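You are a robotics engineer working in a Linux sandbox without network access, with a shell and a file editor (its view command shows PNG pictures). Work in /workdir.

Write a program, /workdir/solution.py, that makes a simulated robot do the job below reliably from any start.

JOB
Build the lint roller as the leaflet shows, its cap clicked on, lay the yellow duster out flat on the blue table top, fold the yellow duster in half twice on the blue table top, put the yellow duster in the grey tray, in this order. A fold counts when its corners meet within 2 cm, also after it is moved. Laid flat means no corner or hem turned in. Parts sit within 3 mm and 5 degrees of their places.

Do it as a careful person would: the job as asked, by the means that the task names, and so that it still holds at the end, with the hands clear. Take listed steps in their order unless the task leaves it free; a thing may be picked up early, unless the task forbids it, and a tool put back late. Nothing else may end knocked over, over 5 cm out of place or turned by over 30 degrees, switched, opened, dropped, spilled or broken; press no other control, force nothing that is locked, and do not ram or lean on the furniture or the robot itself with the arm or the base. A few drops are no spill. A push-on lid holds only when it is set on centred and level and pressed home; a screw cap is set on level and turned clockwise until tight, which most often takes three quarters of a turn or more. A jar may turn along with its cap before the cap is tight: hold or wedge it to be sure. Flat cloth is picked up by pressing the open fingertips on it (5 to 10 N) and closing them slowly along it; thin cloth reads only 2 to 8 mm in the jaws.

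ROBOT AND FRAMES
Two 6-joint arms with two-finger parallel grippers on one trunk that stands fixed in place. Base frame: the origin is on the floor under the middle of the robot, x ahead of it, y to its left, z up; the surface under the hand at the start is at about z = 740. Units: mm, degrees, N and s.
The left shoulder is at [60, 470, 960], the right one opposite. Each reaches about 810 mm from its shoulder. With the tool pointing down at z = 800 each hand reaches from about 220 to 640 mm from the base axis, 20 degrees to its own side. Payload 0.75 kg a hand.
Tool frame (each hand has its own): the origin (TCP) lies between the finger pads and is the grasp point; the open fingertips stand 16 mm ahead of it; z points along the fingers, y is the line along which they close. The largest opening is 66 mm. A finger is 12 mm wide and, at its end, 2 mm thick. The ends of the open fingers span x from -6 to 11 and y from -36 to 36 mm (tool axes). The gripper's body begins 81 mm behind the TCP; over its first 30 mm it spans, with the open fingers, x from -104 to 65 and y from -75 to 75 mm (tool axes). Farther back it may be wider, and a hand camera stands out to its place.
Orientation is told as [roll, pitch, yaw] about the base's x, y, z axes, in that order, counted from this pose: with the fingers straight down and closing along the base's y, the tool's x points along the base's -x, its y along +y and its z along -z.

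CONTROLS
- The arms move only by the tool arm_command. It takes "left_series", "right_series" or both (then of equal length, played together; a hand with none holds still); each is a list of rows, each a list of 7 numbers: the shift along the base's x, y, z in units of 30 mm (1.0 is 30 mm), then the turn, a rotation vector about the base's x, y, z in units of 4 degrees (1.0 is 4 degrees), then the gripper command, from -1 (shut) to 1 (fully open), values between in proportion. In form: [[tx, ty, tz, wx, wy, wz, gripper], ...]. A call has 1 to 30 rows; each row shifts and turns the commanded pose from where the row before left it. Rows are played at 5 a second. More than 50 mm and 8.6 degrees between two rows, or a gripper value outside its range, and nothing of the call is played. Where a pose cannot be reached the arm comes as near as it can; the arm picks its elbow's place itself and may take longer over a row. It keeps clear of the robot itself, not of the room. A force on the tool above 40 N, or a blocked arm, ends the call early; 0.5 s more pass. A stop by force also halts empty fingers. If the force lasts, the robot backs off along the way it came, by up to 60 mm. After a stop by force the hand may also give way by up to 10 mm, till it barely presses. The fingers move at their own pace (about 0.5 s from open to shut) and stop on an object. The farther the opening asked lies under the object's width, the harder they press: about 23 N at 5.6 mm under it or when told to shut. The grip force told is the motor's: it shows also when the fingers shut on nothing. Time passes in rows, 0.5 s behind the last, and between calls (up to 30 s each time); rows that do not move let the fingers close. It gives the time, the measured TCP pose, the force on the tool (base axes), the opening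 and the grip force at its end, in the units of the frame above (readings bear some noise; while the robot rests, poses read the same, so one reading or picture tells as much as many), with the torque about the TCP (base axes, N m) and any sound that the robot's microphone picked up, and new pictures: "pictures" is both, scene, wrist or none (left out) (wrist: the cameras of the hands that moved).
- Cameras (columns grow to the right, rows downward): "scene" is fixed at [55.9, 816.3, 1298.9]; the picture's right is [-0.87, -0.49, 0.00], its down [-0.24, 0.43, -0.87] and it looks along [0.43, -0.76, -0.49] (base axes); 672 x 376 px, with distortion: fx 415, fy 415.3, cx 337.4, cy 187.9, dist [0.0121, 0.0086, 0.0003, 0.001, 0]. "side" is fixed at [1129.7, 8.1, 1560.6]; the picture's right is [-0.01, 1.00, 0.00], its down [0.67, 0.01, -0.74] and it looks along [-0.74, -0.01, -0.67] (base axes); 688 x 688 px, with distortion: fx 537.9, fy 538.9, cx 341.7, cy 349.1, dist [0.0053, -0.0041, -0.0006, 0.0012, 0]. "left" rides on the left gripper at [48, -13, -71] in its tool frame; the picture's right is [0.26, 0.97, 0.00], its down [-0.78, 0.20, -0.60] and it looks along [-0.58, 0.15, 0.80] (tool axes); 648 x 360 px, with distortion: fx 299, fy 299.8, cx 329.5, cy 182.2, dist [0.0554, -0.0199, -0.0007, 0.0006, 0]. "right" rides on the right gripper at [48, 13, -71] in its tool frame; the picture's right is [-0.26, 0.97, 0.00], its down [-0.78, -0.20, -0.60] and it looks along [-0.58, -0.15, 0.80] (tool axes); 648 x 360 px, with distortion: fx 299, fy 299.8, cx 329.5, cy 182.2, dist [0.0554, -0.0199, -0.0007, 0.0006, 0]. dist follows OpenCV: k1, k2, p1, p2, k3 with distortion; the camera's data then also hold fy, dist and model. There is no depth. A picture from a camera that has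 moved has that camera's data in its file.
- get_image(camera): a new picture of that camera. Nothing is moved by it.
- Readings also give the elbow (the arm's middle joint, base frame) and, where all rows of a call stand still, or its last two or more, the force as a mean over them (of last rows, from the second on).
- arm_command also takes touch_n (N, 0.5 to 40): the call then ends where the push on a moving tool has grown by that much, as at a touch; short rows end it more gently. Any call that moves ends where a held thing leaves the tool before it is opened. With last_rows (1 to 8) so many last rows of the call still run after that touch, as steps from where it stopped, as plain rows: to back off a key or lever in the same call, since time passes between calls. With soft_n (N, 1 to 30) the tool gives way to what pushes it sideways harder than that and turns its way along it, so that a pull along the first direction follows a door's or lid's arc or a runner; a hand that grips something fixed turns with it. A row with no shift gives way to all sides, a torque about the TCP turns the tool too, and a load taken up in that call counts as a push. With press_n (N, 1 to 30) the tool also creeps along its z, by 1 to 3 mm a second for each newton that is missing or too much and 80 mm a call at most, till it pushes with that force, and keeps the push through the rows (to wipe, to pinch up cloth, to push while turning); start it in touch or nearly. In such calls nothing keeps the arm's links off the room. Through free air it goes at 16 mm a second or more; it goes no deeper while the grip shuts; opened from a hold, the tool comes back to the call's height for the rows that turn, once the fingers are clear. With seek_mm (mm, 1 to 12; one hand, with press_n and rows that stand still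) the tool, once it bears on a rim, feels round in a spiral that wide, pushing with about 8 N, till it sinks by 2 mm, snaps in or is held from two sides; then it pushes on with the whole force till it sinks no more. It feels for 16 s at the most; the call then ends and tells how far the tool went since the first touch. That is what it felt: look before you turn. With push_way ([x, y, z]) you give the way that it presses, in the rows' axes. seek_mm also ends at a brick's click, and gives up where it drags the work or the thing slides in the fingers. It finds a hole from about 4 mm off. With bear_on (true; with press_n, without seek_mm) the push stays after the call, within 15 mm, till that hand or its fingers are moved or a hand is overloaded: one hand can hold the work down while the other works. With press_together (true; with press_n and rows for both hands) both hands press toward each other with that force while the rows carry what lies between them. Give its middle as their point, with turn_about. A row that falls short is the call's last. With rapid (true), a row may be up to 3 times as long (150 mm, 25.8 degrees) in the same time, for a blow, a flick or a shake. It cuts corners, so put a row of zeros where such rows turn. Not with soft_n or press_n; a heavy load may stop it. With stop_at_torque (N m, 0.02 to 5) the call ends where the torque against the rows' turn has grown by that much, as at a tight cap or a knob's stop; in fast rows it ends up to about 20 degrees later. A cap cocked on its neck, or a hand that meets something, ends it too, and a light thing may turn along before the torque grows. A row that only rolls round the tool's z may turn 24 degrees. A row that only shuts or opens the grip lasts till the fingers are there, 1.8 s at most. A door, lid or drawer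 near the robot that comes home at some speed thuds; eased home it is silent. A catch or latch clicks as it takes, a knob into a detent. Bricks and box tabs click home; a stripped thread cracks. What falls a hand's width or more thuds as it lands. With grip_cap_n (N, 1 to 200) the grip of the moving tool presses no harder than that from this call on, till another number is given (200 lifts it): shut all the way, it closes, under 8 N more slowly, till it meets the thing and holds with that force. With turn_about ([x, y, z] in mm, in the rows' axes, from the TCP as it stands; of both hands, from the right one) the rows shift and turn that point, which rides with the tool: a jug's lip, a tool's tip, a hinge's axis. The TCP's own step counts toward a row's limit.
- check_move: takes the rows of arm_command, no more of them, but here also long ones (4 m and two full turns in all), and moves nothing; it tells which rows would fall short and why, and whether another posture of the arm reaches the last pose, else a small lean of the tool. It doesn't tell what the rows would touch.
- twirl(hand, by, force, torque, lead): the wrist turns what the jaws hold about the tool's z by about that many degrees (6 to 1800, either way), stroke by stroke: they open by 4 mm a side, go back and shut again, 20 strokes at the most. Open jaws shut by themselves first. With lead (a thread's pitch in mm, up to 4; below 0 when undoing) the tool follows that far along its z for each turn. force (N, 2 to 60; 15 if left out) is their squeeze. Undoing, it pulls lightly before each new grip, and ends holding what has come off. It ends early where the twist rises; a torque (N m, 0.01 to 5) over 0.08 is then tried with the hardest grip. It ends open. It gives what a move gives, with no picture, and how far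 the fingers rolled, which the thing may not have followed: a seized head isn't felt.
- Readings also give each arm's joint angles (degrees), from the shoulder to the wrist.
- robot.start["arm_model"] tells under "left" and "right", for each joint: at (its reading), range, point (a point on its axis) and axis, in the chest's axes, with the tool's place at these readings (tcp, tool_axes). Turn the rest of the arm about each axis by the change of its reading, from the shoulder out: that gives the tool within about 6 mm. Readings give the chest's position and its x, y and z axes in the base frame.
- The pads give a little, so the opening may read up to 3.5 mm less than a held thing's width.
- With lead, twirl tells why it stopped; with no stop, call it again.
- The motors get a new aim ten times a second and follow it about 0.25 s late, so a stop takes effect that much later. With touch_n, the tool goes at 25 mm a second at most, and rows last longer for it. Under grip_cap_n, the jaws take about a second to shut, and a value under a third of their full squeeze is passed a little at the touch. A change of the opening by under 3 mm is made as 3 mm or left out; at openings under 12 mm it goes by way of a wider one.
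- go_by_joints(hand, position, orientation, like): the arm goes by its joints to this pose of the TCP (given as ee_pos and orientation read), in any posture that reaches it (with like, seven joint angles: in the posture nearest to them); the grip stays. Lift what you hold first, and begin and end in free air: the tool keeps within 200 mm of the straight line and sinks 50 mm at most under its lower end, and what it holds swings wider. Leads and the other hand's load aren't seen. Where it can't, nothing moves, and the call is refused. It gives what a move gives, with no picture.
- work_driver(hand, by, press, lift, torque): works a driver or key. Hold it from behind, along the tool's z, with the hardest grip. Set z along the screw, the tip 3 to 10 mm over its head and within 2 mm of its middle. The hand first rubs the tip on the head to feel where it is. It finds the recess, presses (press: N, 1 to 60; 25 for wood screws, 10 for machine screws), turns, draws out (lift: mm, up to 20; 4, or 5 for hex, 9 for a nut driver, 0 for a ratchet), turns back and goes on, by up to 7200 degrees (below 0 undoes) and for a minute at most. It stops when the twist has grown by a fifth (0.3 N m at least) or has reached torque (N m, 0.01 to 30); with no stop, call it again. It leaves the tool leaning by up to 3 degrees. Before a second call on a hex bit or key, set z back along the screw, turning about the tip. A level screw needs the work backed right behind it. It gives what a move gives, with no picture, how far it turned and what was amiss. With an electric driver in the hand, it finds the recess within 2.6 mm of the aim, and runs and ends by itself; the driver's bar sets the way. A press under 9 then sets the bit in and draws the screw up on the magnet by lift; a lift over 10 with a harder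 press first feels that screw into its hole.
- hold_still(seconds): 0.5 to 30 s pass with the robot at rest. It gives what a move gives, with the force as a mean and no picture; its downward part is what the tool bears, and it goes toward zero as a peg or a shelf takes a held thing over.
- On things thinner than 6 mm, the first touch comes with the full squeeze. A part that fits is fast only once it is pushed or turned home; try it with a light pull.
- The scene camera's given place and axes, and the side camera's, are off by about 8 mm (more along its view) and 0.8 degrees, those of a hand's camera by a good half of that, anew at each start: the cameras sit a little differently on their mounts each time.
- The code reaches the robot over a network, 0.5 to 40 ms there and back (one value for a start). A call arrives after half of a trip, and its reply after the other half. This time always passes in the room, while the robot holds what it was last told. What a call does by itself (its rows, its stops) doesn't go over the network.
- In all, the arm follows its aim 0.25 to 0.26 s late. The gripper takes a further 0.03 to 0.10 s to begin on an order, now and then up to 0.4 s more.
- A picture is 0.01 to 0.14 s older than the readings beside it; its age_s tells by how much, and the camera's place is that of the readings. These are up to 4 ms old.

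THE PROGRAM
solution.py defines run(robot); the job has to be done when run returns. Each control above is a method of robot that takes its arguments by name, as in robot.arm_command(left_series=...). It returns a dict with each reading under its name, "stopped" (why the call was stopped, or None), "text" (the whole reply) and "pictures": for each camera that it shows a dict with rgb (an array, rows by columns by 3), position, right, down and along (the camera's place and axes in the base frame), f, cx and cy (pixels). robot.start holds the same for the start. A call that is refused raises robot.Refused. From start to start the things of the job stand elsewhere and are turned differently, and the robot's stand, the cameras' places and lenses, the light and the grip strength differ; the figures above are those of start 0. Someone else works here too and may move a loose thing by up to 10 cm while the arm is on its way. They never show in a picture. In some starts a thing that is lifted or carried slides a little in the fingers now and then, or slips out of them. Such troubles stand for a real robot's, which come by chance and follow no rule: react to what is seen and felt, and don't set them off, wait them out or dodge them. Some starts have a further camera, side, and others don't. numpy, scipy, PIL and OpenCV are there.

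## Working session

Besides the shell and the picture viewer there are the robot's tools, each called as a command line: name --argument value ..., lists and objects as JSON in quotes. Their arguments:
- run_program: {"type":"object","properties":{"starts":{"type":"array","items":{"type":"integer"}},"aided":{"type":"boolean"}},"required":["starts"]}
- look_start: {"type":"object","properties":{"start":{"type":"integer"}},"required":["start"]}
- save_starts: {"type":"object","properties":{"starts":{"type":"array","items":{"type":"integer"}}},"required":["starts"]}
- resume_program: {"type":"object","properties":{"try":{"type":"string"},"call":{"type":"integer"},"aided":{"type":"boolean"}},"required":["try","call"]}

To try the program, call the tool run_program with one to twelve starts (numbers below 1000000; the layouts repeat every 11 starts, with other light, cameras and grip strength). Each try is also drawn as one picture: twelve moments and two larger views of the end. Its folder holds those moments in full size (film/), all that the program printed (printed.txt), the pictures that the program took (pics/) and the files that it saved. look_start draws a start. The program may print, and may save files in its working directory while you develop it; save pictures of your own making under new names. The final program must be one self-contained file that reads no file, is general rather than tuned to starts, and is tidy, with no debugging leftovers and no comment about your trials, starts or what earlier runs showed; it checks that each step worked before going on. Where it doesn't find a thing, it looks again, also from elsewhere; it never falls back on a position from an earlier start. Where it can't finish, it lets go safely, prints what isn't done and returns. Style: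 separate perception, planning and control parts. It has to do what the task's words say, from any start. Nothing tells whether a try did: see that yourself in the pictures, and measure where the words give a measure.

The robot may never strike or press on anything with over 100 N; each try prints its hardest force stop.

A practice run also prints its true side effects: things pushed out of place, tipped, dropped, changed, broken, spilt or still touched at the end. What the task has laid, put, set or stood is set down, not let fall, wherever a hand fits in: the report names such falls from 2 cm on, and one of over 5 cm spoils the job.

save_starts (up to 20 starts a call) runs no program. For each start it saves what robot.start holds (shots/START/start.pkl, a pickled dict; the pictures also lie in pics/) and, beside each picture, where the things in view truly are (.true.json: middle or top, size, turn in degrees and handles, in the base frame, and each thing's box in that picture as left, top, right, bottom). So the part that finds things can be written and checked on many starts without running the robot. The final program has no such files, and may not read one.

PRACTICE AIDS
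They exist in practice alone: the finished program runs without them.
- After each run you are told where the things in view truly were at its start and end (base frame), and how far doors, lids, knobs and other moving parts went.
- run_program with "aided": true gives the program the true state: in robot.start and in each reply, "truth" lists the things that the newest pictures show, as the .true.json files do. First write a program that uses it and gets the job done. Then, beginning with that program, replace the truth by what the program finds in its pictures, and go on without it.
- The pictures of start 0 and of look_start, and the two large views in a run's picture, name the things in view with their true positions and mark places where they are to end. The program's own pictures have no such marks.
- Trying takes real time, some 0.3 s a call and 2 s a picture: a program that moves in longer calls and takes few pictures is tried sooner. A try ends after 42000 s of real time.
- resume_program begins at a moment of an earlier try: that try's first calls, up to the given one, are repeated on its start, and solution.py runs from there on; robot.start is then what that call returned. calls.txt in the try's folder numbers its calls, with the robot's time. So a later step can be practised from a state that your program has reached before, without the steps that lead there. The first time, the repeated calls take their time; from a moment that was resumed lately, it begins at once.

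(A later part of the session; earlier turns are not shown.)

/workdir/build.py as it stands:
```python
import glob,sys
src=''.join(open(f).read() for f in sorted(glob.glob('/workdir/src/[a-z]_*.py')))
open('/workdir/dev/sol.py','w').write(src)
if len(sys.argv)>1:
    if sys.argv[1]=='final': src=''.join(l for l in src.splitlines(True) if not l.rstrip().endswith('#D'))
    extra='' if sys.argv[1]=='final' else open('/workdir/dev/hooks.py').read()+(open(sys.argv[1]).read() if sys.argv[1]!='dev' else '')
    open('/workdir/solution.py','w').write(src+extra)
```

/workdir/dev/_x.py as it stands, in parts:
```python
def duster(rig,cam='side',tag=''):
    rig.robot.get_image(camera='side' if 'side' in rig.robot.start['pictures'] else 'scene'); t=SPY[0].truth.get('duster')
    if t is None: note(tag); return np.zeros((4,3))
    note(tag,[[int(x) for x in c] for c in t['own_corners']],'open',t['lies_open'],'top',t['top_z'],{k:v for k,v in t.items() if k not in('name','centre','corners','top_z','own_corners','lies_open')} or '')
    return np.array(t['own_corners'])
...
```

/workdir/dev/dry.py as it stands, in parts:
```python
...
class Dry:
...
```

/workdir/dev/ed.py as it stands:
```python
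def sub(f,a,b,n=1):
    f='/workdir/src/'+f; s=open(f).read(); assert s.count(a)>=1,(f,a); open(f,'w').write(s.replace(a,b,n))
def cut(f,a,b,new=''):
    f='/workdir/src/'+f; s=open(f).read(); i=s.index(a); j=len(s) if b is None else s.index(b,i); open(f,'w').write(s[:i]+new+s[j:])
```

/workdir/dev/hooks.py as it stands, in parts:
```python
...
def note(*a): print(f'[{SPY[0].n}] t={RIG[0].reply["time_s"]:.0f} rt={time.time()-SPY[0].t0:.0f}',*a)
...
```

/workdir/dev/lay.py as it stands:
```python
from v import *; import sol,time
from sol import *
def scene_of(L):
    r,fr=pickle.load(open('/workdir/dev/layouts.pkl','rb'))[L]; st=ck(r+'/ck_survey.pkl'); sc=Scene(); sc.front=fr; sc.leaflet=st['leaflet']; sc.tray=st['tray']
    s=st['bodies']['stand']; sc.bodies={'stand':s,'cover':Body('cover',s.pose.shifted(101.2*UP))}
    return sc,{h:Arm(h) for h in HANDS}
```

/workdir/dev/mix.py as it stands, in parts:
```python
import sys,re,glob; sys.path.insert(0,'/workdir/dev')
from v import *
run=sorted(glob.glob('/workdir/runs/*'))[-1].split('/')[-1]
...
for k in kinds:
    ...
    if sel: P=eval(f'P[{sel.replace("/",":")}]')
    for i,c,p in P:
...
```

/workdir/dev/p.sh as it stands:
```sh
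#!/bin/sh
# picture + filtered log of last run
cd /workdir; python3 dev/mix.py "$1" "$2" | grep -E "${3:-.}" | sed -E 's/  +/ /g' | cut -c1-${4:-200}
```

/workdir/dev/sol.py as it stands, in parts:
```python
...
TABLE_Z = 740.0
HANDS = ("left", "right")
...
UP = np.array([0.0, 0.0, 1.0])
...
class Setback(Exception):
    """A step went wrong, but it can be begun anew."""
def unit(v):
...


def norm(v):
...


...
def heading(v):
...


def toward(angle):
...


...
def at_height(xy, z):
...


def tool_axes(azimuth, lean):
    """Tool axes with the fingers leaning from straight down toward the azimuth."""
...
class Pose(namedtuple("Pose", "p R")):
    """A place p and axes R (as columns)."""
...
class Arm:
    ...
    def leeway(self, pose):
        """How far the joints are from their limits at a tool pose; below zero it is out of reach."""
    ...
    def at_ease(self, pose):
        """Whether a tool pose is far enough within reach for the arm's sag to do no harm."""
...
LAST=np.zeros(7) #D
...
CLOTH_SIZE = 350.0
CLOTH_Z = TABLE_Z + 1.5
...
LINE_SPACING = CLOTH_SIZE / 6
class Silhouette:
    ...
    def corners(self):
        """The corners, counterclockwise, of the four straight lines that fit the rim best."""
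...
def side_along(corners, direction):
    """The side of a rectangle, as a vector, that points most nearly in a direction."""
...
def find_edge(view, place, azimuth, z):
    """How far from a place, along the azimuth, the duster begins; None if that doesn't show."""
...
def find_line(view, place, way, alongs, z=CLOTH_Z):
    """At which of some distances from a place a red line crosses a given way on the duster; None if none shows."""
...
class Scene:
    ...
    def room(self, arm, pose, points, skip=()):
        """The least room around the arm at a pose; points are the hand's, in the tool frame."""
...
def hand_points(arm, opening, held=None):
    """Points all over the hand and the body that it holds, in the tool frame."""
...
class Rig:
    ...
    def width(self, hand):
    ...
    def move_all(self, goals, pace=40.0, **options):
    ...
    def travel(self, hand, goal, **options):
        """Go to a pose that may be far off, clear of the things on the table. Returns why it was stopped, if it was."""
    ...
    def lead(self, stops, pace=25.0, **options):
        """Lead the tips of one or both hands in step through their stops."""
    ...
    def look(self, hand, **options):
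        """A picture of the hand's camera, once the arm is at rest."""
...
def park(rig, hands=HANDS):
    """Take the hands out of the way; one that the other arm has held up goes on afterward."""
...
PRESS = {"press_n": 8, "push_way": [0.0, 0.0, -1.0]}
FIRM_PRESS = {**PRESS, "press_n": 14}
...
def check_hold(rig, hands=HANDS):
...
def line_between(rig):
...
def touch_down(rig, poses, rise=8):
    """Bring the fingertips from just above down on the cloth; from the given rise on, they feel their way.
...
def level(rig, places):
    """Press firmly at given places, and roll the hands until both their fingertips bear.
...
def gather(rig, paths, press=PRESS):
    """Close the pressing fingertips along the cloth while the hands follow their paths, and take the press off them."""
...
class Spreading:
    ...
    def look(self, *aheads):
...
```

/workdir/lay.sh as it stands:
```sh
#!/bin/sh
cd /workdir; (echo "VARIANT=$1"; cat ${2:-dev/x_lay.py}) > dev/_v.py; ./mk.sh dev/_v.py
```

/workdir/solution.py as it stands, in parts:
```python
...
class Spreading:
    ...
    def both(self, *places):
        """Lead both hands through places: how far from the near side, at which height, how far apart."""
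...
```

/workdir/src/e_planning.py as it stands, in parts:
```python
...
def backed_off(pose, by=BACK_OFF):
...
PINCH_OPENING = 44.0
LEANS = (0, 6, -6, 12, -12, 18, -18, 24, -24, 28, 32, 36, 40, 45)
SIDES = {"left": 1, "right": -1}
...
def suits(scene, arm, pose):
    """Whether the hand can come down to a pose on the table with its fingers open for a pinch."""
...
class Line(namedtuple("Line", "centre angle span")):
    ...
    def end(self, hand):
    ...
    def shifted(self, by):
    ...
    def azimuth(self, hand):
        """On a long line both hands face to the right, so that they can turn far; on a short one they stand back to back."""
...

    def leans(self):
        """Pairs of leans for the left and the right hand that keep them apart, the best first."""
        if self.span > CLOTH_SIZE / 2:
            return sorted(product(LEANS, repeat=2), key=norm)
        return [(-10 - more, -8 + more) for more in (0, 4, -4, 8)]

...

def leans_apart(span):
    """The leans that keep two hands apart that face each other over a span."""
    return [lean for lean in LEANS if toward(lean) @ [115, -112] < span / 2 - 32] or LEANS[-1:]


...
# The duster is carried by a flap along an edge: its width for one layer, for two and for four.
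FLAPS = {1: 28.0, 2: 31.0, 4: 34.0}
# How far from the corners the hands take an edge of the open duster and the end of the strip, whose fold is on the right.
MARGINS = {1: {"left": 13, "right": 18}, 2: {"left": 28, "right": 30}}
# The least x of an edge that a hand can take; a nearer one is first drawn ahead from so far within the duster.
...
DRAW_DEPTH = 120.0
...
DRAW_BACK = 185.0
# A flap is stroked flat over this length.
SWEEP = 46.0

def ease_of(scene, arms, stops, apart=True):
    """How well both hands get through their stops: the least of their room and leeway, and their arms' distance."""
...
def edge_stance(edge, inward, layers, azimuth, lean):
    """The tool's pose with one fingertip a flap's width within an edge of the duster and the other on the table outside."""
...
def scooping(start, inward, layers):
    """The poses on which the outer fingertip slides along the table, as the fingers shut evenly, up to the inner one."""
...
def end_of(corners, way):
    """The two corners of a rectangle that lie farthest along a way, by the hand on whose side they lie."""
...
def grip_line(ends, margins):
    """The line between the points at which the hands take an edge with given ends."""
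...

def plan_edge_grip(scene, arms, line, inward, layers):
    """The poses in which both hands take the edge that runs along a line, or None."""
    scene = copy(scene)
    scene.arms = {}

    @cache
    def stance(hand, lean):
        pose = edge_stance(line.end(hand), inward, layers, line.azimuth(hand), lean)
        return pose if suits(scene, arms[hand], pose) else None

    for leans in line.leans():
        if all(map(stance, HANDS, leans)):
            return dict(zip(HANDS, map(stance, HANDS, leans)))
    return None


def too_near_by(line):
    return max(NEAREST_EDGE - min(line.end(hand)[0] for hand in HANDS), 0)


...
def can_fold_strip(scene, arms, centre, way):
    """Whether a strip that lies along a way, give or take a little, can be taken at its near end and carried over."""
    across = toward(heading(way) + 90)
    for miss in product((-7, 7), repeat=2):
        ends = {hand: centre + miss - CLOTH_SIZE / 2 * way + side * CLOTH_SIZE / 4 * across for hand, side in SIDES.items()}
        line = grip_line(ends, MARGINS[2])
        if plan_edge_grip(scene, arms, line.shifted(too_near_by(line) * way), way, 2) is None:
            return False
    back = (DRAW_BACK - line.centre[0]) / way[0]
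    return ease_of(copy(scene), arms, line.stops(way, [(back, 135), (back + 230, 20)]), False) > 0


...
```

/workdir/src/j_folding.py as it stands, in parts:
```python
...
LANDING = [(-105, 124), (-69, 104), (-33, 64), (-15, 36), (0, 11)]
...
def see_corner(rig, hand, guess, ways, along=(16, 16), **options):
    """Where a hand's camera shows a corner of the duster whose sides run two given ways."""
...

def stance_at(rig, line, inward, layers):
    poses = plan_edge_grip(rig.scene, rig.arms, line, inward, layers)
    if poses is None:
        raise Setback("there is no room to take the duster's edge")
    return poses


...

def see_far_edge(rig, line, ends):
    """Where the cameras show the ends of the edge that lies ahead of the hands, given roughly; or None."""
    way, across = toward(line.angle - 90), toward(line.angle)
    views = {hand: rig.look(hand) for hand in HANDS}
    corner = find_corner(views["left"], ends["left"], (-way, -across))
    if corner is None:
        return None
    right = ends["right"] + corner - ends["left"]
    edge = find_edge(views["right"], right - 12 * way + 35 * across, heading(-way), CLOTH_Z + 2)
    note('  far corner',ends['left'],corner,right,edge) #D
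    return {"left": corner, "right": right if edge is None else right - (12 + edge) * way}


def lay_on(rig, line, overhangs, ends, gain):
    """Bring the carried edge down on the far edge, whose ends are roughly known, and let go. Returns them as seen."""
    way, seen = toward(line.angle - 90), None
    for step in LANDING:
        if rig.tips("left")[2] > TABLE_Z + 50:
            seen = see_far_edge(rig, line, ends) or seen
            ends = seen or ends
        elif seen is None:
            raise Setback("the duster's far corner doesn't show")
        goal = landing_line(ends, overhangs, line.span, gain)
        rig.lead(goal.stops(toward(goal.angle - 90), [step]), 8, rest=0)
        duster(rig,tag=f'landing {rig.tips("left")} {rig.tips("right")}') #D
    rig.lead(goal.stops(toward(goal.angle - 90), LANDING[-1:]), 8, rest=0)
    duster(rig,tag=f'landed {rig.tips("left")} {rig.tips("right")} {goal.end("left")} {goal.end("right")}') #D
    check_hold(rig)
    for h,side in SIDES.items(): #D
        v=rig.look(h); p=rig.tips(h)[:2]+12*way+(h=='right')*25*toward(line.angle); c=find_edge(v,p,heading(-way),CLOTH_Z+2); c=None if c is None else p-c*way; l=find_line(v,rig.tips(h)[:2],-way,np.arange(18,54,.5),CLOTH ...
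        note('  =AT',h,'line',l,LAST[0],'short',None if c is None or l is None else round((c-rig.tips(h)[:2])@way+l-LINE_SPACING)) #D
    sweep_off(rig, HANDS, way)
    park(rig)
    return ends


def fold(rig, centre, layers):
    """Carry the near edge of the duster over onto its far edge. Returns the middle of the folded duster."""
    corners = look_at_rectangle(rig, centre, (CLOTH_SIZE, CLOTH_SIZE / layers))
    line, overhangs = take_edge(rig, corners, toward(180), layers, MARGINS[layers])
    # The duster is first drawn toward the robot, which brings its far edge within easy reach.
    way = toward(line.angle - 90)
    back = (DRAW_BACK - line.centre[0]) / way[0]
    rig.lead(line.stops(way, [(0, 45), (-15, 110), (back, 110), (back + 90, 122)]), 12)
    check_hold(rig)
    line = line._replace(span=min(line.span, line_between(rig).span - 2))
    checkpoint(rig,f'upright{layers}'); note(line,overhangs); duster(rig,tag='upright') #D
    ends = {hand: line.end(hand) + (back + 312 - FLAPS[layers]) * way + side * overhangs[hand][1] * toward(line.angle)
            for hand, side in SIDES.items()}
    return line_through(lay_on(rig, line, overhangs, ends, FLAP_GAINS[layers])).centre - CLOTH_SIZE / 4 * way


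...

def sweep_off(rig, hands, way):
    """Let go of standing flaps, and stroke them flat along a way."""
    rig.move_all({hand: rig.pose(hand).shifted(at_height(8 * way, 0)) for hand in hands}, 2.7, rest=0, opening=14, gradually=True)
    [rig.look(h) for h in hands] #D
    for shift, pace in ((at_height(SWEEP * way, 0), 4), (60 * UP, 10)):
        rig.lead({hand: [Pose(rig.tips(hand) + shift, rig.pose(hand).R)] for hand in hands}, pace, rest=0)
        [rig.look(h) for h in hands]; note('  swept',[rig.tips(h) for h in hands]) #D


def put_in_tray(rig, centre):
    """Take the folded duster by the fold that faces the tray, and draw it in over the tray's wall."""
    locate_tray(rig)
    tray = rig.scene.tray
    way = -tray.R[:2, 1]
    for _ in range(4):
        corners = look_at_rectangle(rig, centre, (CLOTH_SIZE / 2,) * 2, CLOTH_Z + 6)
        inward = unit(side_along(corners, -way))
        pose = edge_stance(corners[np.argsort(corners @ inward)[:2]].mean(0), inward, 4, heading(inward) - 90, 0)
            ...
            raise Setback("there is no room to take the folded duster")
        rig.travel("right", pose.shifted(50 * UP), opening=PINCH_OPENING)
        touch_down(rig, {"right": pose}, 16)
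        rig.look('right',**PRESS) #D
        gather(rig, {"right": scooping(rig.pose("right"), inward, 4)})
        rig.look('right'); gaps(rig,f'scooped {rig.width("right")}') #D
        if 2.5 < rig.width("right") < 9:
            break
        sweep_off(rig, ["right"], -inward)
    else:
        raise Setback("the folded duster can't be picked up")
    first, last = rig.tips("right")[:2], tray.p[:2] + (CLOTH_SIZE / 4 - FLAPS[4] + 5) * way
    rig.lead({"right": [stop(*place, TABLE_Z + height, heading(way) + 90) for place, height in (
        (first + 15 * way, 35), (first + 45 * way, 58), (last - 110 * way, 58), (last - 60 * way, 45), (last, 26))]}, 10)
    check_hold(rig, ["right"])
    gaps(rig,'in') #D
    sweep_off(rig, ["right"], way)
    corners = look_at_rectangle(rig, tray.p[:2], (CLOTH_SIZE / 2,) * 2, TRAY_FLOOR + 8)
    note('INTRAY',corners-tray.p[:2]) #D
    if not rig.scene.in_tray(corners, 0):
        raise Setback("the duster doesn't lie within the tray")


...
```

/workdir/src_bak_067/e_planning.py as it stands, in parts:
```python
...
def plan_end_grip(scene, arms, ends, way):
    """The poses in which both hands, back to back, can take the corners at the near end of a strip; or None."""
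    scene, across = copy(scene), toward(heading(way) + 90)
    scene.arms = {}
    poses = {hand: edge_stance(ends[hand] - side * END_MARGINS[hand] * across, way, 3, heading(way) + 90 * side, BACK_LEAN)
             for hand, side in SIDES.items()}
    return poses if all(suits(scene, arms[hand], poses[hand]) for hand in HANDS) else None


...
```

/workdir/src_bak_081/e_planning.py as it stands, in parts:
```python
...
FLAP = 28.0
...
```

resume_program --try "082_start58" --call 814 --aided true

```text
start 58: the program ran to its end; ended at 1514 s after 217 calls; force stops 0; side effects: lr duster is still touched; picture: runs/095_start58/film.png
truly, at the start (base frame, mm): roller drum middle [322.0, 168.0, 784.0], turned -48.0 degrees; bearing ring middle [306.0, 338.0, 746.0], turned -147.0 degrees; fresh lint roll middle [402.0, 222.0, 790.0], turned 15.0 degrees; roller cover middle [610.0, 371.0, 802.0], turned -35.0 degrees; roller end cap middle [212.0, 192.0, 749.0], turned 137.0 degrees; yellow duster middle [517.0, -117.0, 762.0], its own corners [[605.0, -31.0, 768.0], [506.0, -91.0, 741.0], [398.0, -151.0, 741.0], [585.0, -128.0, 768.0]], 20% lying open; blue table top top [560.0, -45.0, 740.0], turned -90.0 degrees; tray top [390.0, -390.0, 744.0], turned -90.0 degrees; lint roller handle middle [490.0, 225.0, 849.0], turned -90.0 degrees
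truly, at the end (base frame, mm): roller cover middle [488.0, 224.0, 903.0], turned 15.0 degrees; yellow duster middle [410.0, 23.0, 746.0], its own corners [[233.0, 99.0, 744.0], [581.0, 116.0, 743.0], [578.0, 118.0, 743.0], [259.0, 66.0, 816.0]], 50% lying open; blue table top top [560.0, -45.0, 740.0], turned -90.0 degrees; tray top [390.0, -390.0, 744.0], turned -90.0 degrees; lint roller handle middle [489.0, 225.0, 849.0], turned -90.0 degrees; grey tray middle [390.0, -390.0, 755.0], turned -90.0 degrees
```

```bash
cd /workdir; dev/p.sh left:1/ 4 'RESULT|level|SETBACK|restored|stop' 250
```

```text
[839] level left -3.1:47:2 -2.7:-15:3 -2.9:33:3 -3.1:26:3 -3.3:31:3 -3.3:36:3 -3.1:29:3 -3.2:24:3
[851] RESULT [27.9, 17.9] before [[-2, -23, 1], [3, -15, 10]] moved [12. -6.] w 2.3 [[1, -16, 1], [1, -7, 16]] lifted 2.3 [[2, -16, 2], [2, -8, 17]]
[856] restored [[253, 61, 745], [600, 39, 742], [599, 40, 744], [251, 51, 752]] top 752.0
[884] level left -2.8:24:1 -2.6:-24:3 -3.1:26:3 -3.3:40:3 -3.4:8:3 -3.4:29:3 -3.7:26:3 -3.8:30:3 -3.7:19:3
[896] RESULT [27.9, 18.3] before [[0, -21, 2], [-1, -13, 9]] moved [ 7. -6.] w 2.6 [[0, -16, 5], [0, -5, 15]] lifted 2.6 [[0, -16, 6], [0, -5, 16]]
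[901] restored [[243, 69, 744], [592, 60, 742], [590, 62, 743], [242, 56, 754]] top 754.0
[922] level left -3.2:52:3 -2.7:0:3
[934] RESULT [29.6, 15.7] before [[-3, -20, 4], [-2, -7, 11]] moved [16. -0.] w 2.6 [[0, -14, 7], [0, -5, 25]] lifted 2.6 [[1, -14, 7], [3, -5, 25]]
[939] restored [[259, 64, 803], [591, 82, 742], [589, 84, 743], [261, 49, 812]] top 812.0
[968] level left -3.6:48:7 -3.3:26:6 -2.9:8:6 -3.2:23:6 -2.5:-21:3 -2.6:7:2
[980] RESULT [32.1, 25.5] before [[-7, -29, 3], [-6, -15, 10]] moved [ 7. -8.] w 3.0 [[-12, -23, 6], [1, -15, 25]] lifted 3.0 [[-6, -25, 13], [3, -14, 26]]
[985] restored [[224, 100, 743], [569, 96, 742], [567, 98, 743], [216, 84, 753]] top 754.0
[1012] level left -3.1:52:3 -2.9:5:3
[1024] RESULT [32.6, 29.6] before [[-1, -33, 1], [-7, -17, 11]] moved [15. 2.] w 2.6 [[-3, -25, 19], [0, -14, 27]] lifted 2.6 [[1, -26, 19], [3, -14, 27]]
[1029] restored [[233, 99, 744], [581, 116, 743], [578, 118, 743], [259, 66, 816]] top 816.0
```

View /workdir/view/m.png

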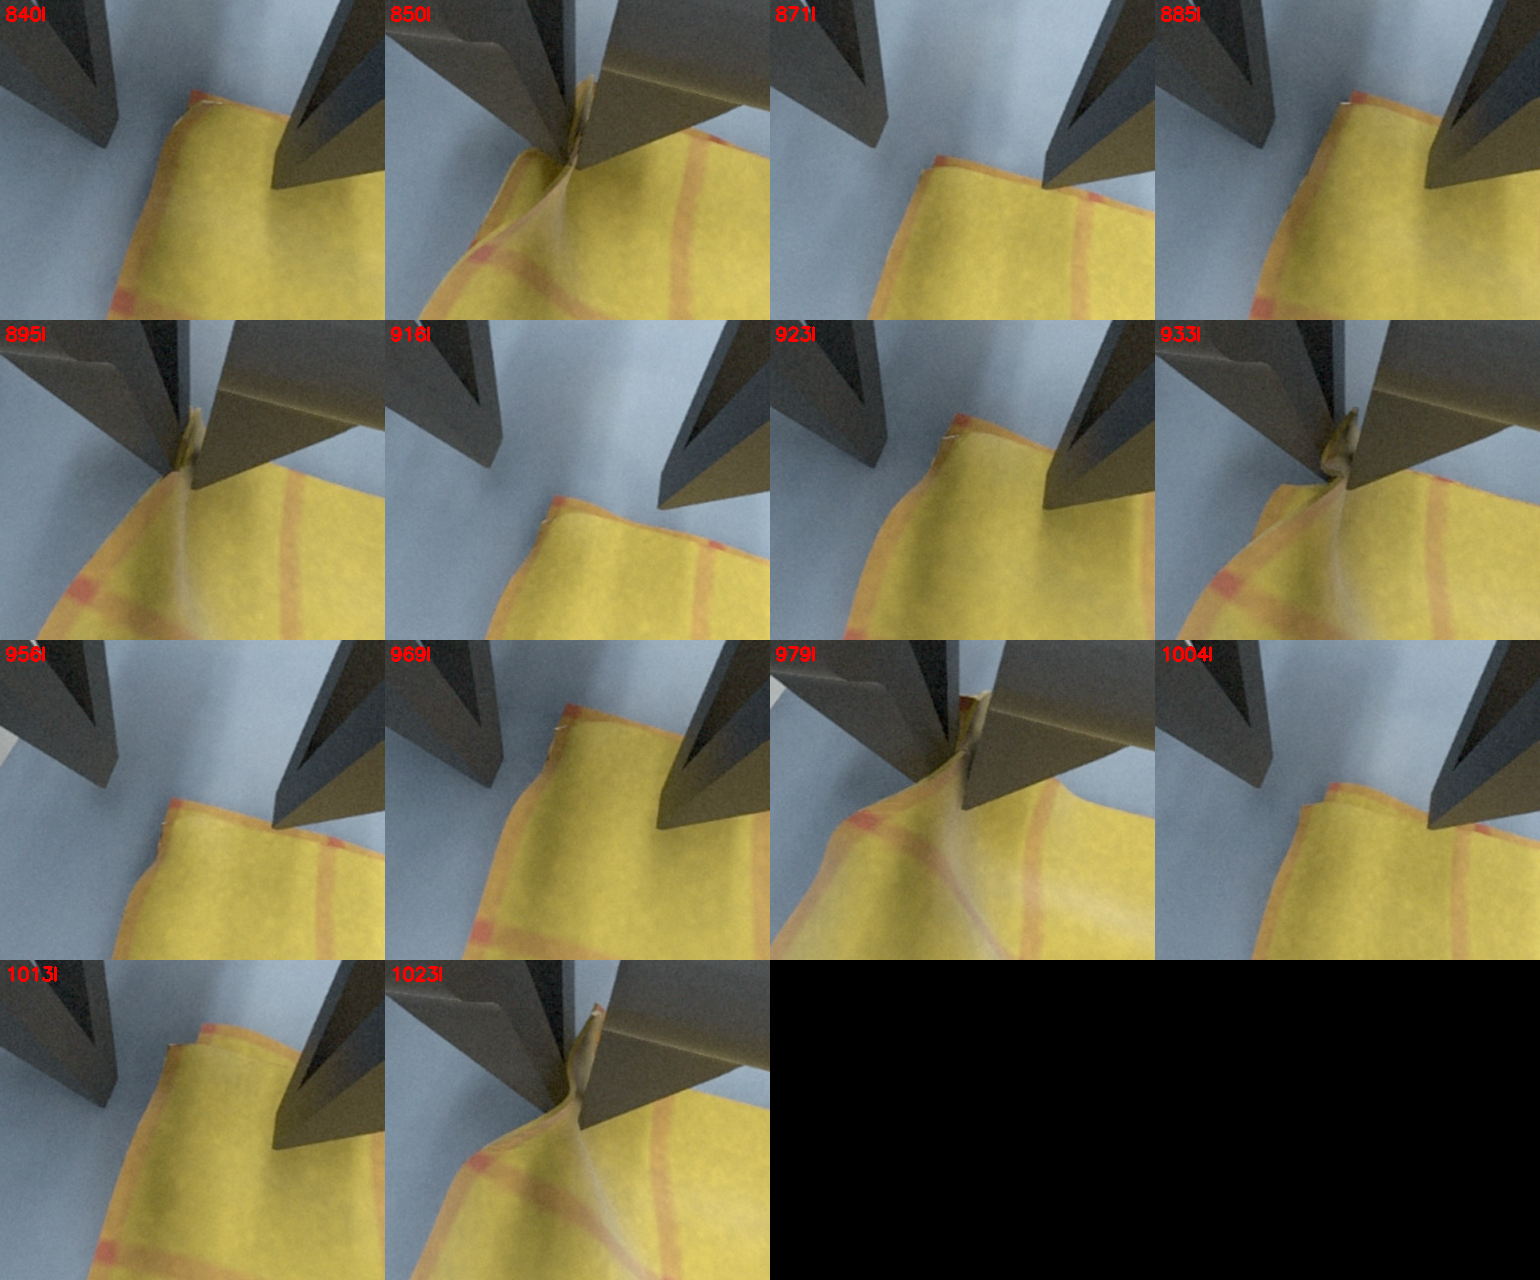

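```bash
cd /workdir; cp -r src src_bak_095; sed -n '/^def suits/,/^def lean_of/p;/^def within_reach/,/^def plan_ground/p;/^def plan_route/,/^HOLDS/p' src/e_planning.py; cat dev/dry3.py; sed -n '/^def park/,/^$/p' src/*.py
```

```text
def plan_route(scene, arm, start, goal, points, pace=40.0):
    """The lowest way between two poses that keeps clear of things, or else the clearest one."""
    wanted = min(30, *(scene.room(arm, pose, points) - 3 for pose in (start, goal)))
    best = -np.inf, None
    for z in (0, 860, 920, 980, 1030, 1080, 1130):
        first, last = raised(arm, start, z), raised(arm, goal, z)
        middle = by_joints(arm, first, last, pace)
        path = (straight(start, first, pace) if first is not start else []) + middle
        path += straight(last, goal, pace) if last is not goal else []
        checked = [start] + path
        checked += [between(a, b, 0.5) for a, b in zip(checked, path)]
        room = min(scene.room(arm, pose, points) for pose in checked)
        room = min(room - wanted, *(scene.room(arm, pose, points) - 25 for pose in middle[2:-2]), np.inf)
        if room >= 0:
            return path
        best = max(best, (room, path), key=lambda pair: pair[0])
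    return best[1]


# How a part is held: the tool's point that its axis runs through, that point's height on the
# part, the part's width there, the most that the fingers may press, and the leans to choose from.
Hold = namedtuple("Hold", "point height width squeeze leans")
HOLDS = {
def suits(scene, arm, pose):
    """Whether the hand can come down to a pose on the table with its fingers open for a pinch."""
    skip = ["tray"] if scene.in_tray([pose.to_world(TIPS)], 50) else []
    poses = pose, pose.shifted(40 * UP)
    return (all(arm.at_ease(pose) and arm.leeway(pose) > 3 for pose in poses)
            and all(scene.room(arm, pose, hand_points(arm, PINCH_OPENING), skip) > 6 for pose in poses))


def plan_stance(scene, arm, place, azimuth, leans=LEANS):
    """The tool's pose with the first of the leans at which both fingertips can stand at a place, or None."""
    poses = (tips_at(at_height(place, TABLE_Z), tool_axes(azimuth, lean)) for lean in leans)
    return next((pose for pose in poses if suits(scene, arm, pose)), None)


def lean_of(pose):
def within_reach(arm, point, axes):
    """The tool's pose with its tips at a point, tipped outward from the axes no more than the reach asks."""
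    side = at_height(toward(arm.outward(point) - 90), 0)
    low, high = 0.0, 85 - lean_of(Pose(point, axes))
    if arm.at_ease(tips_at(point, axes)):
        return tips_at(point, axes)
    for _ in range(9):
        tilt = (low + high) / 2
        low, high = (low, tilt) if arm.at_ease(tips_at(point, rot(tilt * side) @ axes)) else (tilt, high)
    return tips_at(point, rot(high * side) @ axes)


def given_room(scene, arm, stop, way):
    """A stop of the shut fingers, moved along a way by as little as keeps the hand clear of the things on the table."""
    scene, points = copy(scene), hand_points(arm, 4)
    scene.arms = {}
    return max((stop.shifted(by * way) for by in range(0, 61, 10)),
               key=lambda moved: min(scene.room(arm, within_reach(arm, *moved), points), 18) - 0.05 * norm(moved.p - stop.p))


def plan_lead(arms, starts, stops, pace):
    """Paths on which the hands' tips go in step from stop to stop; a stop is a pose of the tips."""
    fine = {hand: [starts[hand]] for hand in stops}
    lasts = {hand: Pose(starts[hand].to_world(TIPS), starts[hand].R) for hand in stops}
    for goals in zip(*stops.values()):
        goals = dict(zip(stops, goals))
        count = max(len(straight(lasts[hand], goals[hand], 4, 1)) for hand in stops)
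        for hand, share in product(stops, np.arange(1, count + 1) / count):
            fine[hand].append(within_reach(arms[hand], *between(lasts[hand], goals[hand], share)))
        lasts = goals
    steps = np.array([[a.step_to(b) for a, b in zip(path, path[1:])] for path in fine.values()])
    rows = np.r_[0, np.cumsum(np.maximum(norm(steps[..., :3]) / pace, norm(steps[..., 3:]) / 5.5).max(0))]
    picked = np.interp(np.linspace(0, rows[-1], int(rows[-1]) + 2)[1:], rows, np.arange(len(rows)))
    return {hand: [between(path[int(k)], path[int(np.ceil(k))], k % 1) for k in picked] for hand, path in fine.items()}


# The free square of the table: the x of its near side and the y of its middle.
Ground = namedtuple("Ground", "near middle")


def plan_ground(scene):
from dry import *
import sys
sol.note=lambda *a:None
for L in map(int,sys.argv[1:]):
    d=Dry(L); g=plan_ground(d.scene); t0=time.time(); sc=d.scene
    print('L',L,'front',sc.front,'ground',round(g.near),round(g.middle),end=' ')
    for x in (g.near+DRAW_DEPTH,268,NEAREST_EDGE):
        ends={h:np.array([x,g.middle+175*s]) for h,s in SIDES.items()}; P=plan_edge_grip(sc,d.arms,grip_line(ends,MARGINS[1]),toward(0),1.5)
        print(P and [round(lean_of(p)) for p in P.values()],end='')
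    line=Line(np.array([0.,g.middle]),90,320); print(' carry',round(ease_of(copy(sc),d.arms,line.stops(toward(0),[(185,110),(295,122),(400,100),(455,10),(510,10)]))),end=' ')
    for x in (392,410):
        P=plan_turn(sc,d.arms,Line(np.array([x,g.middle+5]),90,350))
        print('| turn',P and (P[0].tolist(),[round(lean_of(within_reach(d.arms[h],*P[1][h][-1]))) for h in HANDS],round(heading(P[1]['left'][-1].R[:,1])-90)),round(LAST[0]),end=' ')
    print('%.1fs'%(time.time()-t0))
def park(rig, hands=HANDS):
    """Take the hands out of the way; one that the other arm has held up goes on afterward."""
    for hand in 2 * list(hands):
        if norm(rig.pose(hand).p - PARKED[hand].p) > 45 or rig.openings[hand] != OPEN:
            rig.travel(hand, PARKED[hand], opening=OPEN)
```

```bash
cd /workdir; python3 - <<'E'
import sys; sys.path.insert(0,'dev')
from ed import *
cut('e_planning.py','    def leans(self):','def leans_apart','''    def leans(self, hand):
        """The leans at which a hand keeps clear of the other, the best first."""
        return LEANS if self.span > CLOTH_SIZE / 2 else {"left": (0, -6, -12), "right": (-18, -24)}[hand]

    def stops(self, way, steps):
        """For both hands, a stop for each step: a shift along the way and a height over the table."""
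        return {hand: [Pose(at_height(self.end(hand) + shift * way, TABLE_Z + height),
                            tool_axes(self.azimuth(hand), self.leans(hand)[0])) for shift, height in steps] for hand in HANDS}


''')
cut('e_planning.py','def plan_edge_grip','def too_near_by','''def plan_edge_grip(scene, arm, edge, inward, layers, azimuth, leans):
    """The pose with the first of the leans in which a hand can take a point of the duster's edge, or None."""
    scene = copy(scene)
    scene.arms = {}
    poses = (edge_stance(edge, inward, layers, azimuth, lean) for lean in leans)
    return next((pose for pose in poses if suits(scene, arm, pose)), None)


''')
sub('e_planning.py','''        if plan_edge_grip(scene, arms, line.shifted(too_near_by(line) * way), way, 2) is None:
            return False
''','''        line = line.shifted(too_near_by(line) * way)
        if not all(plan_edge_grip(scene, arms[hand], line.end(hand), way, 2, line.azimuth(hand), [0]) for hand in HANDS):
            return False
''')
sub('e_planning.py','FLAPS = {1: 28.0, 2: 31.0, 4: 34.0}','FLAPS = {1: 28.0, 2: 33.0, 4: 34.0}')
sub('e_planning.py','2: {"left": 28, "right": 30}}','2: {"left": 30, "right": 24}}')
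cut('j_folding.py','def stance_at','def see_far_edge','''def stance_at(rig, hand, edge, inward, layers, azimuth, leans):
    pose = plan_edge_grip(rig.scene, rig.arms[hand], edge, inward, layers, azimuth, leans)
    if pose is None:
        raise Setback("there is no room to take the duster's edge")
    return pose


def draw_ahead(rig, line, inward):
    """Slide an edge away from the robot's base until the hands can take it. Returns by how much."""
    shift = too_near_by(line) * inward
    if norm(shift) > 8:
        poses = {hand: stance_at(rig, hand, line.end(hand) + DRAW_DEPTH * inward, inward, 0, line.azimuth(hand), line.leans(hand))
                 for hand in HANDS}
        for hand in HANDS:
            rig.travel(hand, backed_off(poses[hand], 42), opening=PINCH_OPENING)
        touch_down(rig, poses)
        rig.move_all({hand: rig.pose(hand).shifted(at_height(shift, 0)) for hand in HANDS}, 4, **PRESS)
        rig.move_all({hand: backed_off(rig.pose(hand), 50) for hand in HANDS}, 10)
        park(rig, ["left"])
        duster(rig,tag='drawn ahead') #D
    return shift


def take_corner(rig, hand, corner, line, inward, layers):
    """Take a corner of the edge that runs along a line, with a flap between the fingers.

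    Returns the flap's length and the corner's distance to the side. Only an upright finger gets under all the layers.
    """
    ways = inward, -SIDES[hand] * toward(line.angle)

    def plan():
        edge = corner + MARGINS[layers][hand] * ways[1]
        return stance_at(rig, hand, edge, inward, layers, line.azimuth(hand), line.leans(hand) if hand == "left" else LEANS)

    rig.travel(hand, backed_off(plan(), 42), opening=PINCH_OPENING)
    corner = see_corner(rig, hand, corner, ways)
    level(rig, touch_down(rig, {hand: plan()}, 10))
    corner = see_corner(rig, hand, corner, ways, **FIRM_PRESS)
    overhang = np.array(ways) @ (rig.tips(hand)[:2] + PINCH_OPENING / 2 * inward - corner)
    o0=overhang.round(1); t0=rig.tips(hand); duster(rig,tag=f'pressed {rig.tips(hand)}') #D
    gather(rig, {hand: scooping(rig.pose(hand), inward, layers)}, FIRM_PRESS)
    check_hold(rig, [hand])
    axes = tool_axes(line.azimuth(hand), line.leans(hand)[0])
    rig.lead({hand: [Pose(at_height(rig.tips(hand)[:2] - 8 * inward, TABLE_Z + 8), axes)]}, 4)
    view, tips = rig.look(hand), rig.tips(hand)[:2]
    red = find_line(view, tips, inward, np.arange(18, 54, 0.5), CLOTH_Z + 2 * layers)
    side = find_edge(view, tips + 45 * inward, heading(ways[1]), CLOTH_Z + layers)
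    c=duster(rig,tag=f'shut {rig.tips(hand)}'); note('  =FLAP',hand,o0,'seen',red and LINE_SPACING-red,side and -side,LAST[0],'w',rig.width(hand),'h',round(rig.tips(hand)[2]-740),'rel',[np.r_[np.array(ways)@(p[:2]-tips),p[2]-rig.tips(hand)[2]].round().tolist() for p in c if norm(p[:2]-tips)<70]) #D
    return np.array([overhang[0] if red is None else LINE_SPACING - red, overhang[1] if side is None else -side])


def take_edge(rig, corners, layers):
    """Take the duster's near edge at both its corners. Returns what each hand's corner overhangs."""
    inward = unit(side_along(corners, toward(0)))
    ends = end_of(corners + draw_ahead(rig, grip_line(end_of(corners, -inward), MARGINS[layers]), inward), -inward)
    line = grip_line(ends, MARGINS[layers])
    return {hand: take_corner(rig, hand, ends[hand], line, inward, layers) for hand in HANDS[::-1]}


''')
sub('j_folding.py','''    line, overhangs = take_edge(rig, corners, toward(180), layers, MARGINS[layers])
''','''    overhangs = take_edge(rig, corners, layers)
    line = line_between(rig)._replace(angle=heading(side_along(corners, toward(90))))
''')
cut('j_folding.py','def sweep_off','def put_in_tray','''def sweep_off(rig, hands, way, height):
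    """Let go of standing flaps, and stroke them flat along a way, at a height over the table."""
    starts = {hand: Pose(at_height(rig.tips(hand), TABLE_Z + height), rig.pose(hand).R) for hand in hands}
    rig.move_all({hand: rig.pose(hand).shifted(at_height(SWEEP_OPENING / 2 * way, 0)) for hand in hands}, 3,
                 rest=0, opening=SWEEP_OPENING, gradually=True)
    [rig.look(h) for h in hands]; duster(rig,tag=f'opened {[rig.tips(h) for h in hands]}') #D
    for share in (0.33, 0.67, 1):
        rig.lead({hand: [starts[hand].shifted(at_height((SWEEP_OPENING / 2 + share * SWEEP) * way, 0))] for hand in hands}, 4, rest=0)
        [rig.look(h) for h in hands]; duster(rig,tag=f'swept {[rig.tips(h) for h in hands]}') #D
    rig.move_all({hand: rig.pose(hand).shifted(60 * UP) for hand in hands}, 10, rest=0)


''')
sub('j_folding.py','sweep_off(rig, HANDS, way)','sweep_off(rig, HANDS, way, LANDING[-1][1])')
sub('j_folding.py','sweep_off(rig, ["right"], -inward)','sweep_off(rig, ["right"], -inward, 10)')
sub('j_folding.py','sweep_off(rig, ["right"], way)','sweep_off(rig, ["right"], way, 20)')
sub('e_planning.py','''# A flap is stroked flat over this length.
SWEEP = 46.0''','''# A flap is stroked flat over this length, with the fingers this far open.
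SWEEP = 42.0
SWEEP_OPENING = 26.0''')
E
./lay.sh "dict(ck='082_start58/ck_turned',steps='2',centre=(400,-55))" dev/x_n1.py
```

```text
built
```

resume_program --try "082_start58" --call 814 --aided true

```text
start 58: the program ran to its end; ended at 1237 s after 7 calls; force stops 0; side effects: none; picture: runs/096_start58/film.png
truly, at the start (base frame, mm): roller drum middle [322.0, 168.0, 784.0], turned -48.0 degrees; bearing ring middle [306.0, 338.0, 746.0], turned -147.0 degrees; fresh lint roll middle [402.0, 222.0, 790.0], turned 15.0 degrees; roller cover middle [610.0, 371.0, 802.0], turned -35.0 degrees; roller end cap middle [212.0, 192.0, 749.0], turned 137.0 degrees; yellow duster middle [517.0, -117.0, 762.0], its own corners [[605.0, -31.0, 768.0], [506.0, -91.0, 741.0], [398.0, -151.0, 741.0], [585.0, -128.0, 768.0]], 20% lying open; blue table top top [560.0, -45.0, 740.0], turned -90.0 degrees; tray top [390.0, -390.0, 744.0], turned -90.0 degrees; lint roller handle middle [490.0, 225.0, 849.0], turned -90.0 degrees
truly, at the end (base frame, mm): roller cover middle [488.0, 224.0, 903.0], turned 15.0 degrees; yellow duster middle [410.0, -55.0, 742.0], its own corners [[242.0, 46.0, 742.0], [592.0, 13.0, 741.0], [592.0, 13.0, 743.0], [245.0, 38.0, 751.0]], 51% lying open; blue table top top [560.0, -45.0, 740.0], turned -90.0 degrees; tray top [390.0, -390.0, 744.0], turned -90.0 degrees; lint roller handle middle [489.0, 225.0, 849.0], turned -90.0 degrees; grey tray middle [390.0, -390.0, 755.0], turned -90.0 degrees
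```

```bash
cd /workdir; tail -3 runs/096_start58/out.txt | cut -c1-200; cat dev/dry.py | head -30; cat > dev/dry5.py <<'E'
from dry import *
import sys
sol.note=lambda *a:None
for L in map(int,sys.argv[1:]):
    d=Dry(L); sc=copy(d.scene); sc.arms={}
    for h,y in (('right',-115),('left',10)):
      for x in (280,370,450):
        out=[]
        for lean in (6,0,-6,-9,-12,-18,-24):
            p=edge_stance(np.array([x,y]),toward(0),2,90+180*(h=='right'),lean); a=d.arms[h]
            out.append(f'{lean}:{int(a.at_ease(p))}/{a.leeway(p):.0f}/{sc.room(a,p,hand_points(a,44)):.0f}')
        print(L,h,x,' '.join(out))
E
python3 build.py >/dev/null; cd dev; python3 dry5.py 3 7
```

```text
    return tips_at(at_height(edge + (FLAPS[layers] - PINCH_OPENING / 2) * inward, TABLE_Z),
                                     ~~~~~^^^^^^^^
KeyError: 0
from lay import *
import sol
class Dry:
    def __init__(s,L):
        s.scene,s.arms=scene_of(L); s.p={h:PARKED[h] for h in HANDS}; s.openings=dict.fromkeys(HANDS,0.); s.out=[]
    def pose(s,h): return s.p[h]
    def tips(s,h): return s.p[h].to_world(TIPS)
    def width(s,h): return 2
    def lead(s,stops,pace=25,**k):
        paths=plan_lead(s.arms,s.p,stops,pace); w={h:[(999,()),(999,()),(0,())] for h in paths}
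        for i,ps in enumerate(zip(*paths.values())):
            s.p.update(zip(paths,ps)); s.scene.arms={h:s.arms[h].capsules(s.p[h]) for h in HANDS}
            for h in paths:
                p=s.p[h]; t=tuple(int(x) for x in s.tips(h)); w[h]=[min(w[h][0],(round(s.scene.room(s.arms[h],p,hand_points(s.arms[h],4))),t)),min(w[h][1],(round(s.arms[h].leeway(p)),t)),max(w[h][2],(round(lean_of(p)),t))]
        bad={h:x for h,x in w.items() if (x[0][0]<12 and s.tag[:6]!='relay1' and x[0][1][2]>741) or x[1][0]<2}
        if bad: print('   ',s.tag,bad)
if __name__=='__main__':
  for L in (0,1,4,5,6,7,8):
    print('L',L); d=Dry(L); sp=Spreading(d)
    def at(turn,span):
        sp.turn=turn; d.p={h:within_reach(d.arms[h],*stop(sp.near+150,sp.middle+SIDES[h]*span/2,1130,-SIDES[h]*turn)) for h in HANDS}
    for span in (230,370):
        at(25,span); d.tag=f'tail{span}'; slack=np.clip(span-60,220,280); sp.both((350, 375, span), (320, 290, span), (195, 135, span), (90, 60, slack), (20, 18, slack))
    for turn,span in ((25,300),(90,330),(90,230)):
        at(turn,span); d.tag=f'free{turn},{span}'; sp.both((20, 380, span), (15, 320, span), (70, 275, span), (235, 165, span), (215, 100, 250), (200, 22, 250))
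    span=326; at(90,span); d.tag='flat'; sp.both((365, 345, span), (385, 305, span), (335, 262, span), (215, 130, span), (120, 55, span), (56, 14, span),(32,0,span))
3 right 280 6:1/14/18 0:1/18/19 -6:1/18/18 -9:1/14/18 -12:1/11/18 -18:1/5/17 -24:1/1/17
3 right 370 6:1/23/18 0:1/25/19 -6:1/26/18 -9:1/23/18 -12:1/20/18 -18:1/14/17 -24:1/11/17
3 right 450 6:1/13/18 0:1/16/19 -6:1/19/18 -9:1/20/18 -12:1/20/18 -18:1/22/17 -24:1/21/17
3 left 280 6:1/10/18 0:1/12/19 -6:1/16/18 -9:1/18/18 -12:1/21/18 -18:1/14/17 -24:1/7/17
3 left 370 6:1/6/18 0:1/11/19 -6:1/14/18 -9:1/16/18 -12:1/17/18 -18:1/19/17 -24:1/17/17
3 left 450 6:0/-13/18 0:0/-6/19 -6:0/2/18 -9:1/4/18 -12:1/6/18 -18:1/9/17 -24:1/11/13
7 right 280 6:1/14/18 0:1/18/19 -6:1/18/18 -9:1/14/18 -12:1/11/18 -18:1/5/17 -24:1/1/17
7 right 370 6:1/23/18 0:1/25/19 -6:1/26/18 -9:1/23/18 -12:1/20/18 -18:1/14/17 -24:1/11/17
7 right 450 6:1/13/18 0:1/16/19 -6:1/19/18 -9:1/20/18 -12:1/20/18 -18:1/22/17 -24:1/21/17
7 left 280 6:1/10/18 0:1/12/19 -6:1/16/18 -9:1/18/18 -12:1/21/18 -18:1/14/17 -24:1/7/17
7 left 370 6:1/6/18 0:1/11/19 -6:1/14/18 -9:1/16/18 -12:1/17/18 -18:1/19/17 -24:1/17/17
7 left 450 6:0/-13/-12 0:0/-6/-13 -6:0/2/-13 -9:1/4/-13 -12:1/6/-13 -18:1/9/-16 -24:1/11/-21
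```

```bash
cd /workdir; python3 - <<'E'
import sys; sys.path.insert(0,'dev')
from ed import *
cut('e_planning.py','    def leans(self, hand):','def leans_apart','''    def lean(self, hand):
        """The lean at which a hand keeps clear of the other."""
        return 0 if self.span > CLOTH_SIZE / 2 else {"left": -10, "right": -8}[hand]

    def stops(self, way, steps):
        """For both hands, a stop for each step: a shift along the way and a height over the table."""
        return {hand: [Pose(at_height(self.end(hand) + shift * way, TABLE_Z + height),
                            tool_axes(self.azimuth(hand), self.lean(hand))) for shift, height in steps] for hand in HANDS}


''')
cut('e_planning.py','def plan_edge_grip','def too_near_by','''def plan_edge_grip(scene, arm, edge, inward, layers, azimuth, lean=0):
    """The pose, as near as can be to a given lean, in which a hand can take a point of the duster's edge; or None."""
    scene = copy(scene)
    scene.arms = {}
    poses = (edge_stance(edge, inward, layers, azimuth, lean + more) for more in LEANS)
    return next((pose for pose in poses if suits(scene, arm, pose)), None)


''')
sub('e_planning.py','''        if not all(plan_edge_grip(scene, arms[hand], line.end(hand), way, 2, line.azimuth(hand), [0]) for hand in HANDS):
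''','''        if not all(suits(scene, arms[hand], edge_stance(line.end(hand), way, 2, line.azimuth(hand), 0)) for hand in HANDS):
''')
sub('e_planning.py','''    across = toward(heading(way) + 90)
    for miss''','''    scene, across = copy(scene), toward(heading(way) + 90)
    scene.arms = {}
    for miss''')
sub('e_planning.py','return ease_of(copy(scene), arms, line.stops(way, [(back, 135)','return ease_of(scene, arms, line.stops(way, [(back, 135)')
sub('j_folding.py','''def stance_at(rig, hand, edge, inward, layers, azimuth, leans):
    pose = plan_edge_grip(rig.scene, rig.arms[hand], edge, inward, layers, azimuth, leans)''','''def stance_at(rig, hand, edge, inward, layers, azimuth, lean=0):
    pose = plan_edge_grip(rig.scene, rig.arms[hand], edge, inward, layers, azimuth, lean)''')
sub('j_folding.py','inward, 0, line.azimuth(hand), line.leans(hand))','inward, 1, line.azimuth(hand), line.lean(hand))')
sub('j_folding.py','''        edge = corner + MARGINS[layers][hand] * ways[1]
        return stance_at(rig, hand, edge, inward, layers, line.azimuth(hand), line.leans(hand) if hand == "left" else LEANS)
''','''        return stance_at(rig, hand, corner + MARGINS[layers][hand] * ways[1], inward, layers, line.azimuth(hand))
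''')
sub('j_folding.py','''    axes = tool_axes(line.azimuth(hand), line.leans(hand)[0])
''','''    # The right hand comes first, and then leans away for both.
    axes = tool_axes(line.azimuth(hand), sum(map(line.lean, HANDS)) * (hand == "right"))
''')
E
./lay.sh "dict(ck='082_start58/ck_turned',steps='2',centre=(400,-55))" dev/x_n1.py; python3 -m pyflakes solution.py 2>/dev/null | head
```

```text
built
```

resume_program --try "082_start58" --call 814 --aided true

```text
start 58: the program ran to its end; ended at 1360 s after 103 calls; force stops 0; side effects: none; picture: runs/097_start58/film.png
truly, at the start (base frame, mm): roller drum middle [322.0, 168.0, 784.0], turned -48.0 degrees; bearing ring middle [306.0, 338.0, 746.0], turned -147.0 degrees; fresh lint roll middle [402.0, 222.0, 790.0], turned 15.0 degrees; roller cover middle [610.0, 371.0, 802.0], turned -35.0 degrees; roller end cap middle [212.0, 192.0, 749.0], turned 137.0 degrees; yellow duster middle [517.0, -117.0, 762.0], its own corners [[605.0, -31.0, 768.0], [506.0, -91.0, 741.0], [398.0, -151.0, 741.0], [585.0, -128.0, 768.0]], 20% lying open; blue table top top [560.0, -45.0, 740.0], turned -90.0 degrees; tray top [390.0, -390.0, 744.0], turned -90.0 degrees; lint roller handle middle [490.0, 225.0, 849.0], turned -90.0 degrees
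truly, at the end (base frame, mm): roller cover middle [488.0, 224.0, 903.0], turned 15.0 degrees; yellow duster middle [408.0, -52.0, 745.0], its own corners [[495.0, 20.0, 748.0], [502.0, 13.0, 742.0], [501.0, 14.0, 743.0], [509.0, 10.0, 741.0]], 26% lying open; blue table top top [560.0, -45.0, 740.0], turned -90.0 degrees; tray top [390.0, -390.0, 744.0], turned -90.0 degrees; grey tray middle [390.0, -390.0, 755.0], turned -90.0 degrees; lint roller handle middle [489.0, 225.0, 849.0], turned -90.0 degrees
```

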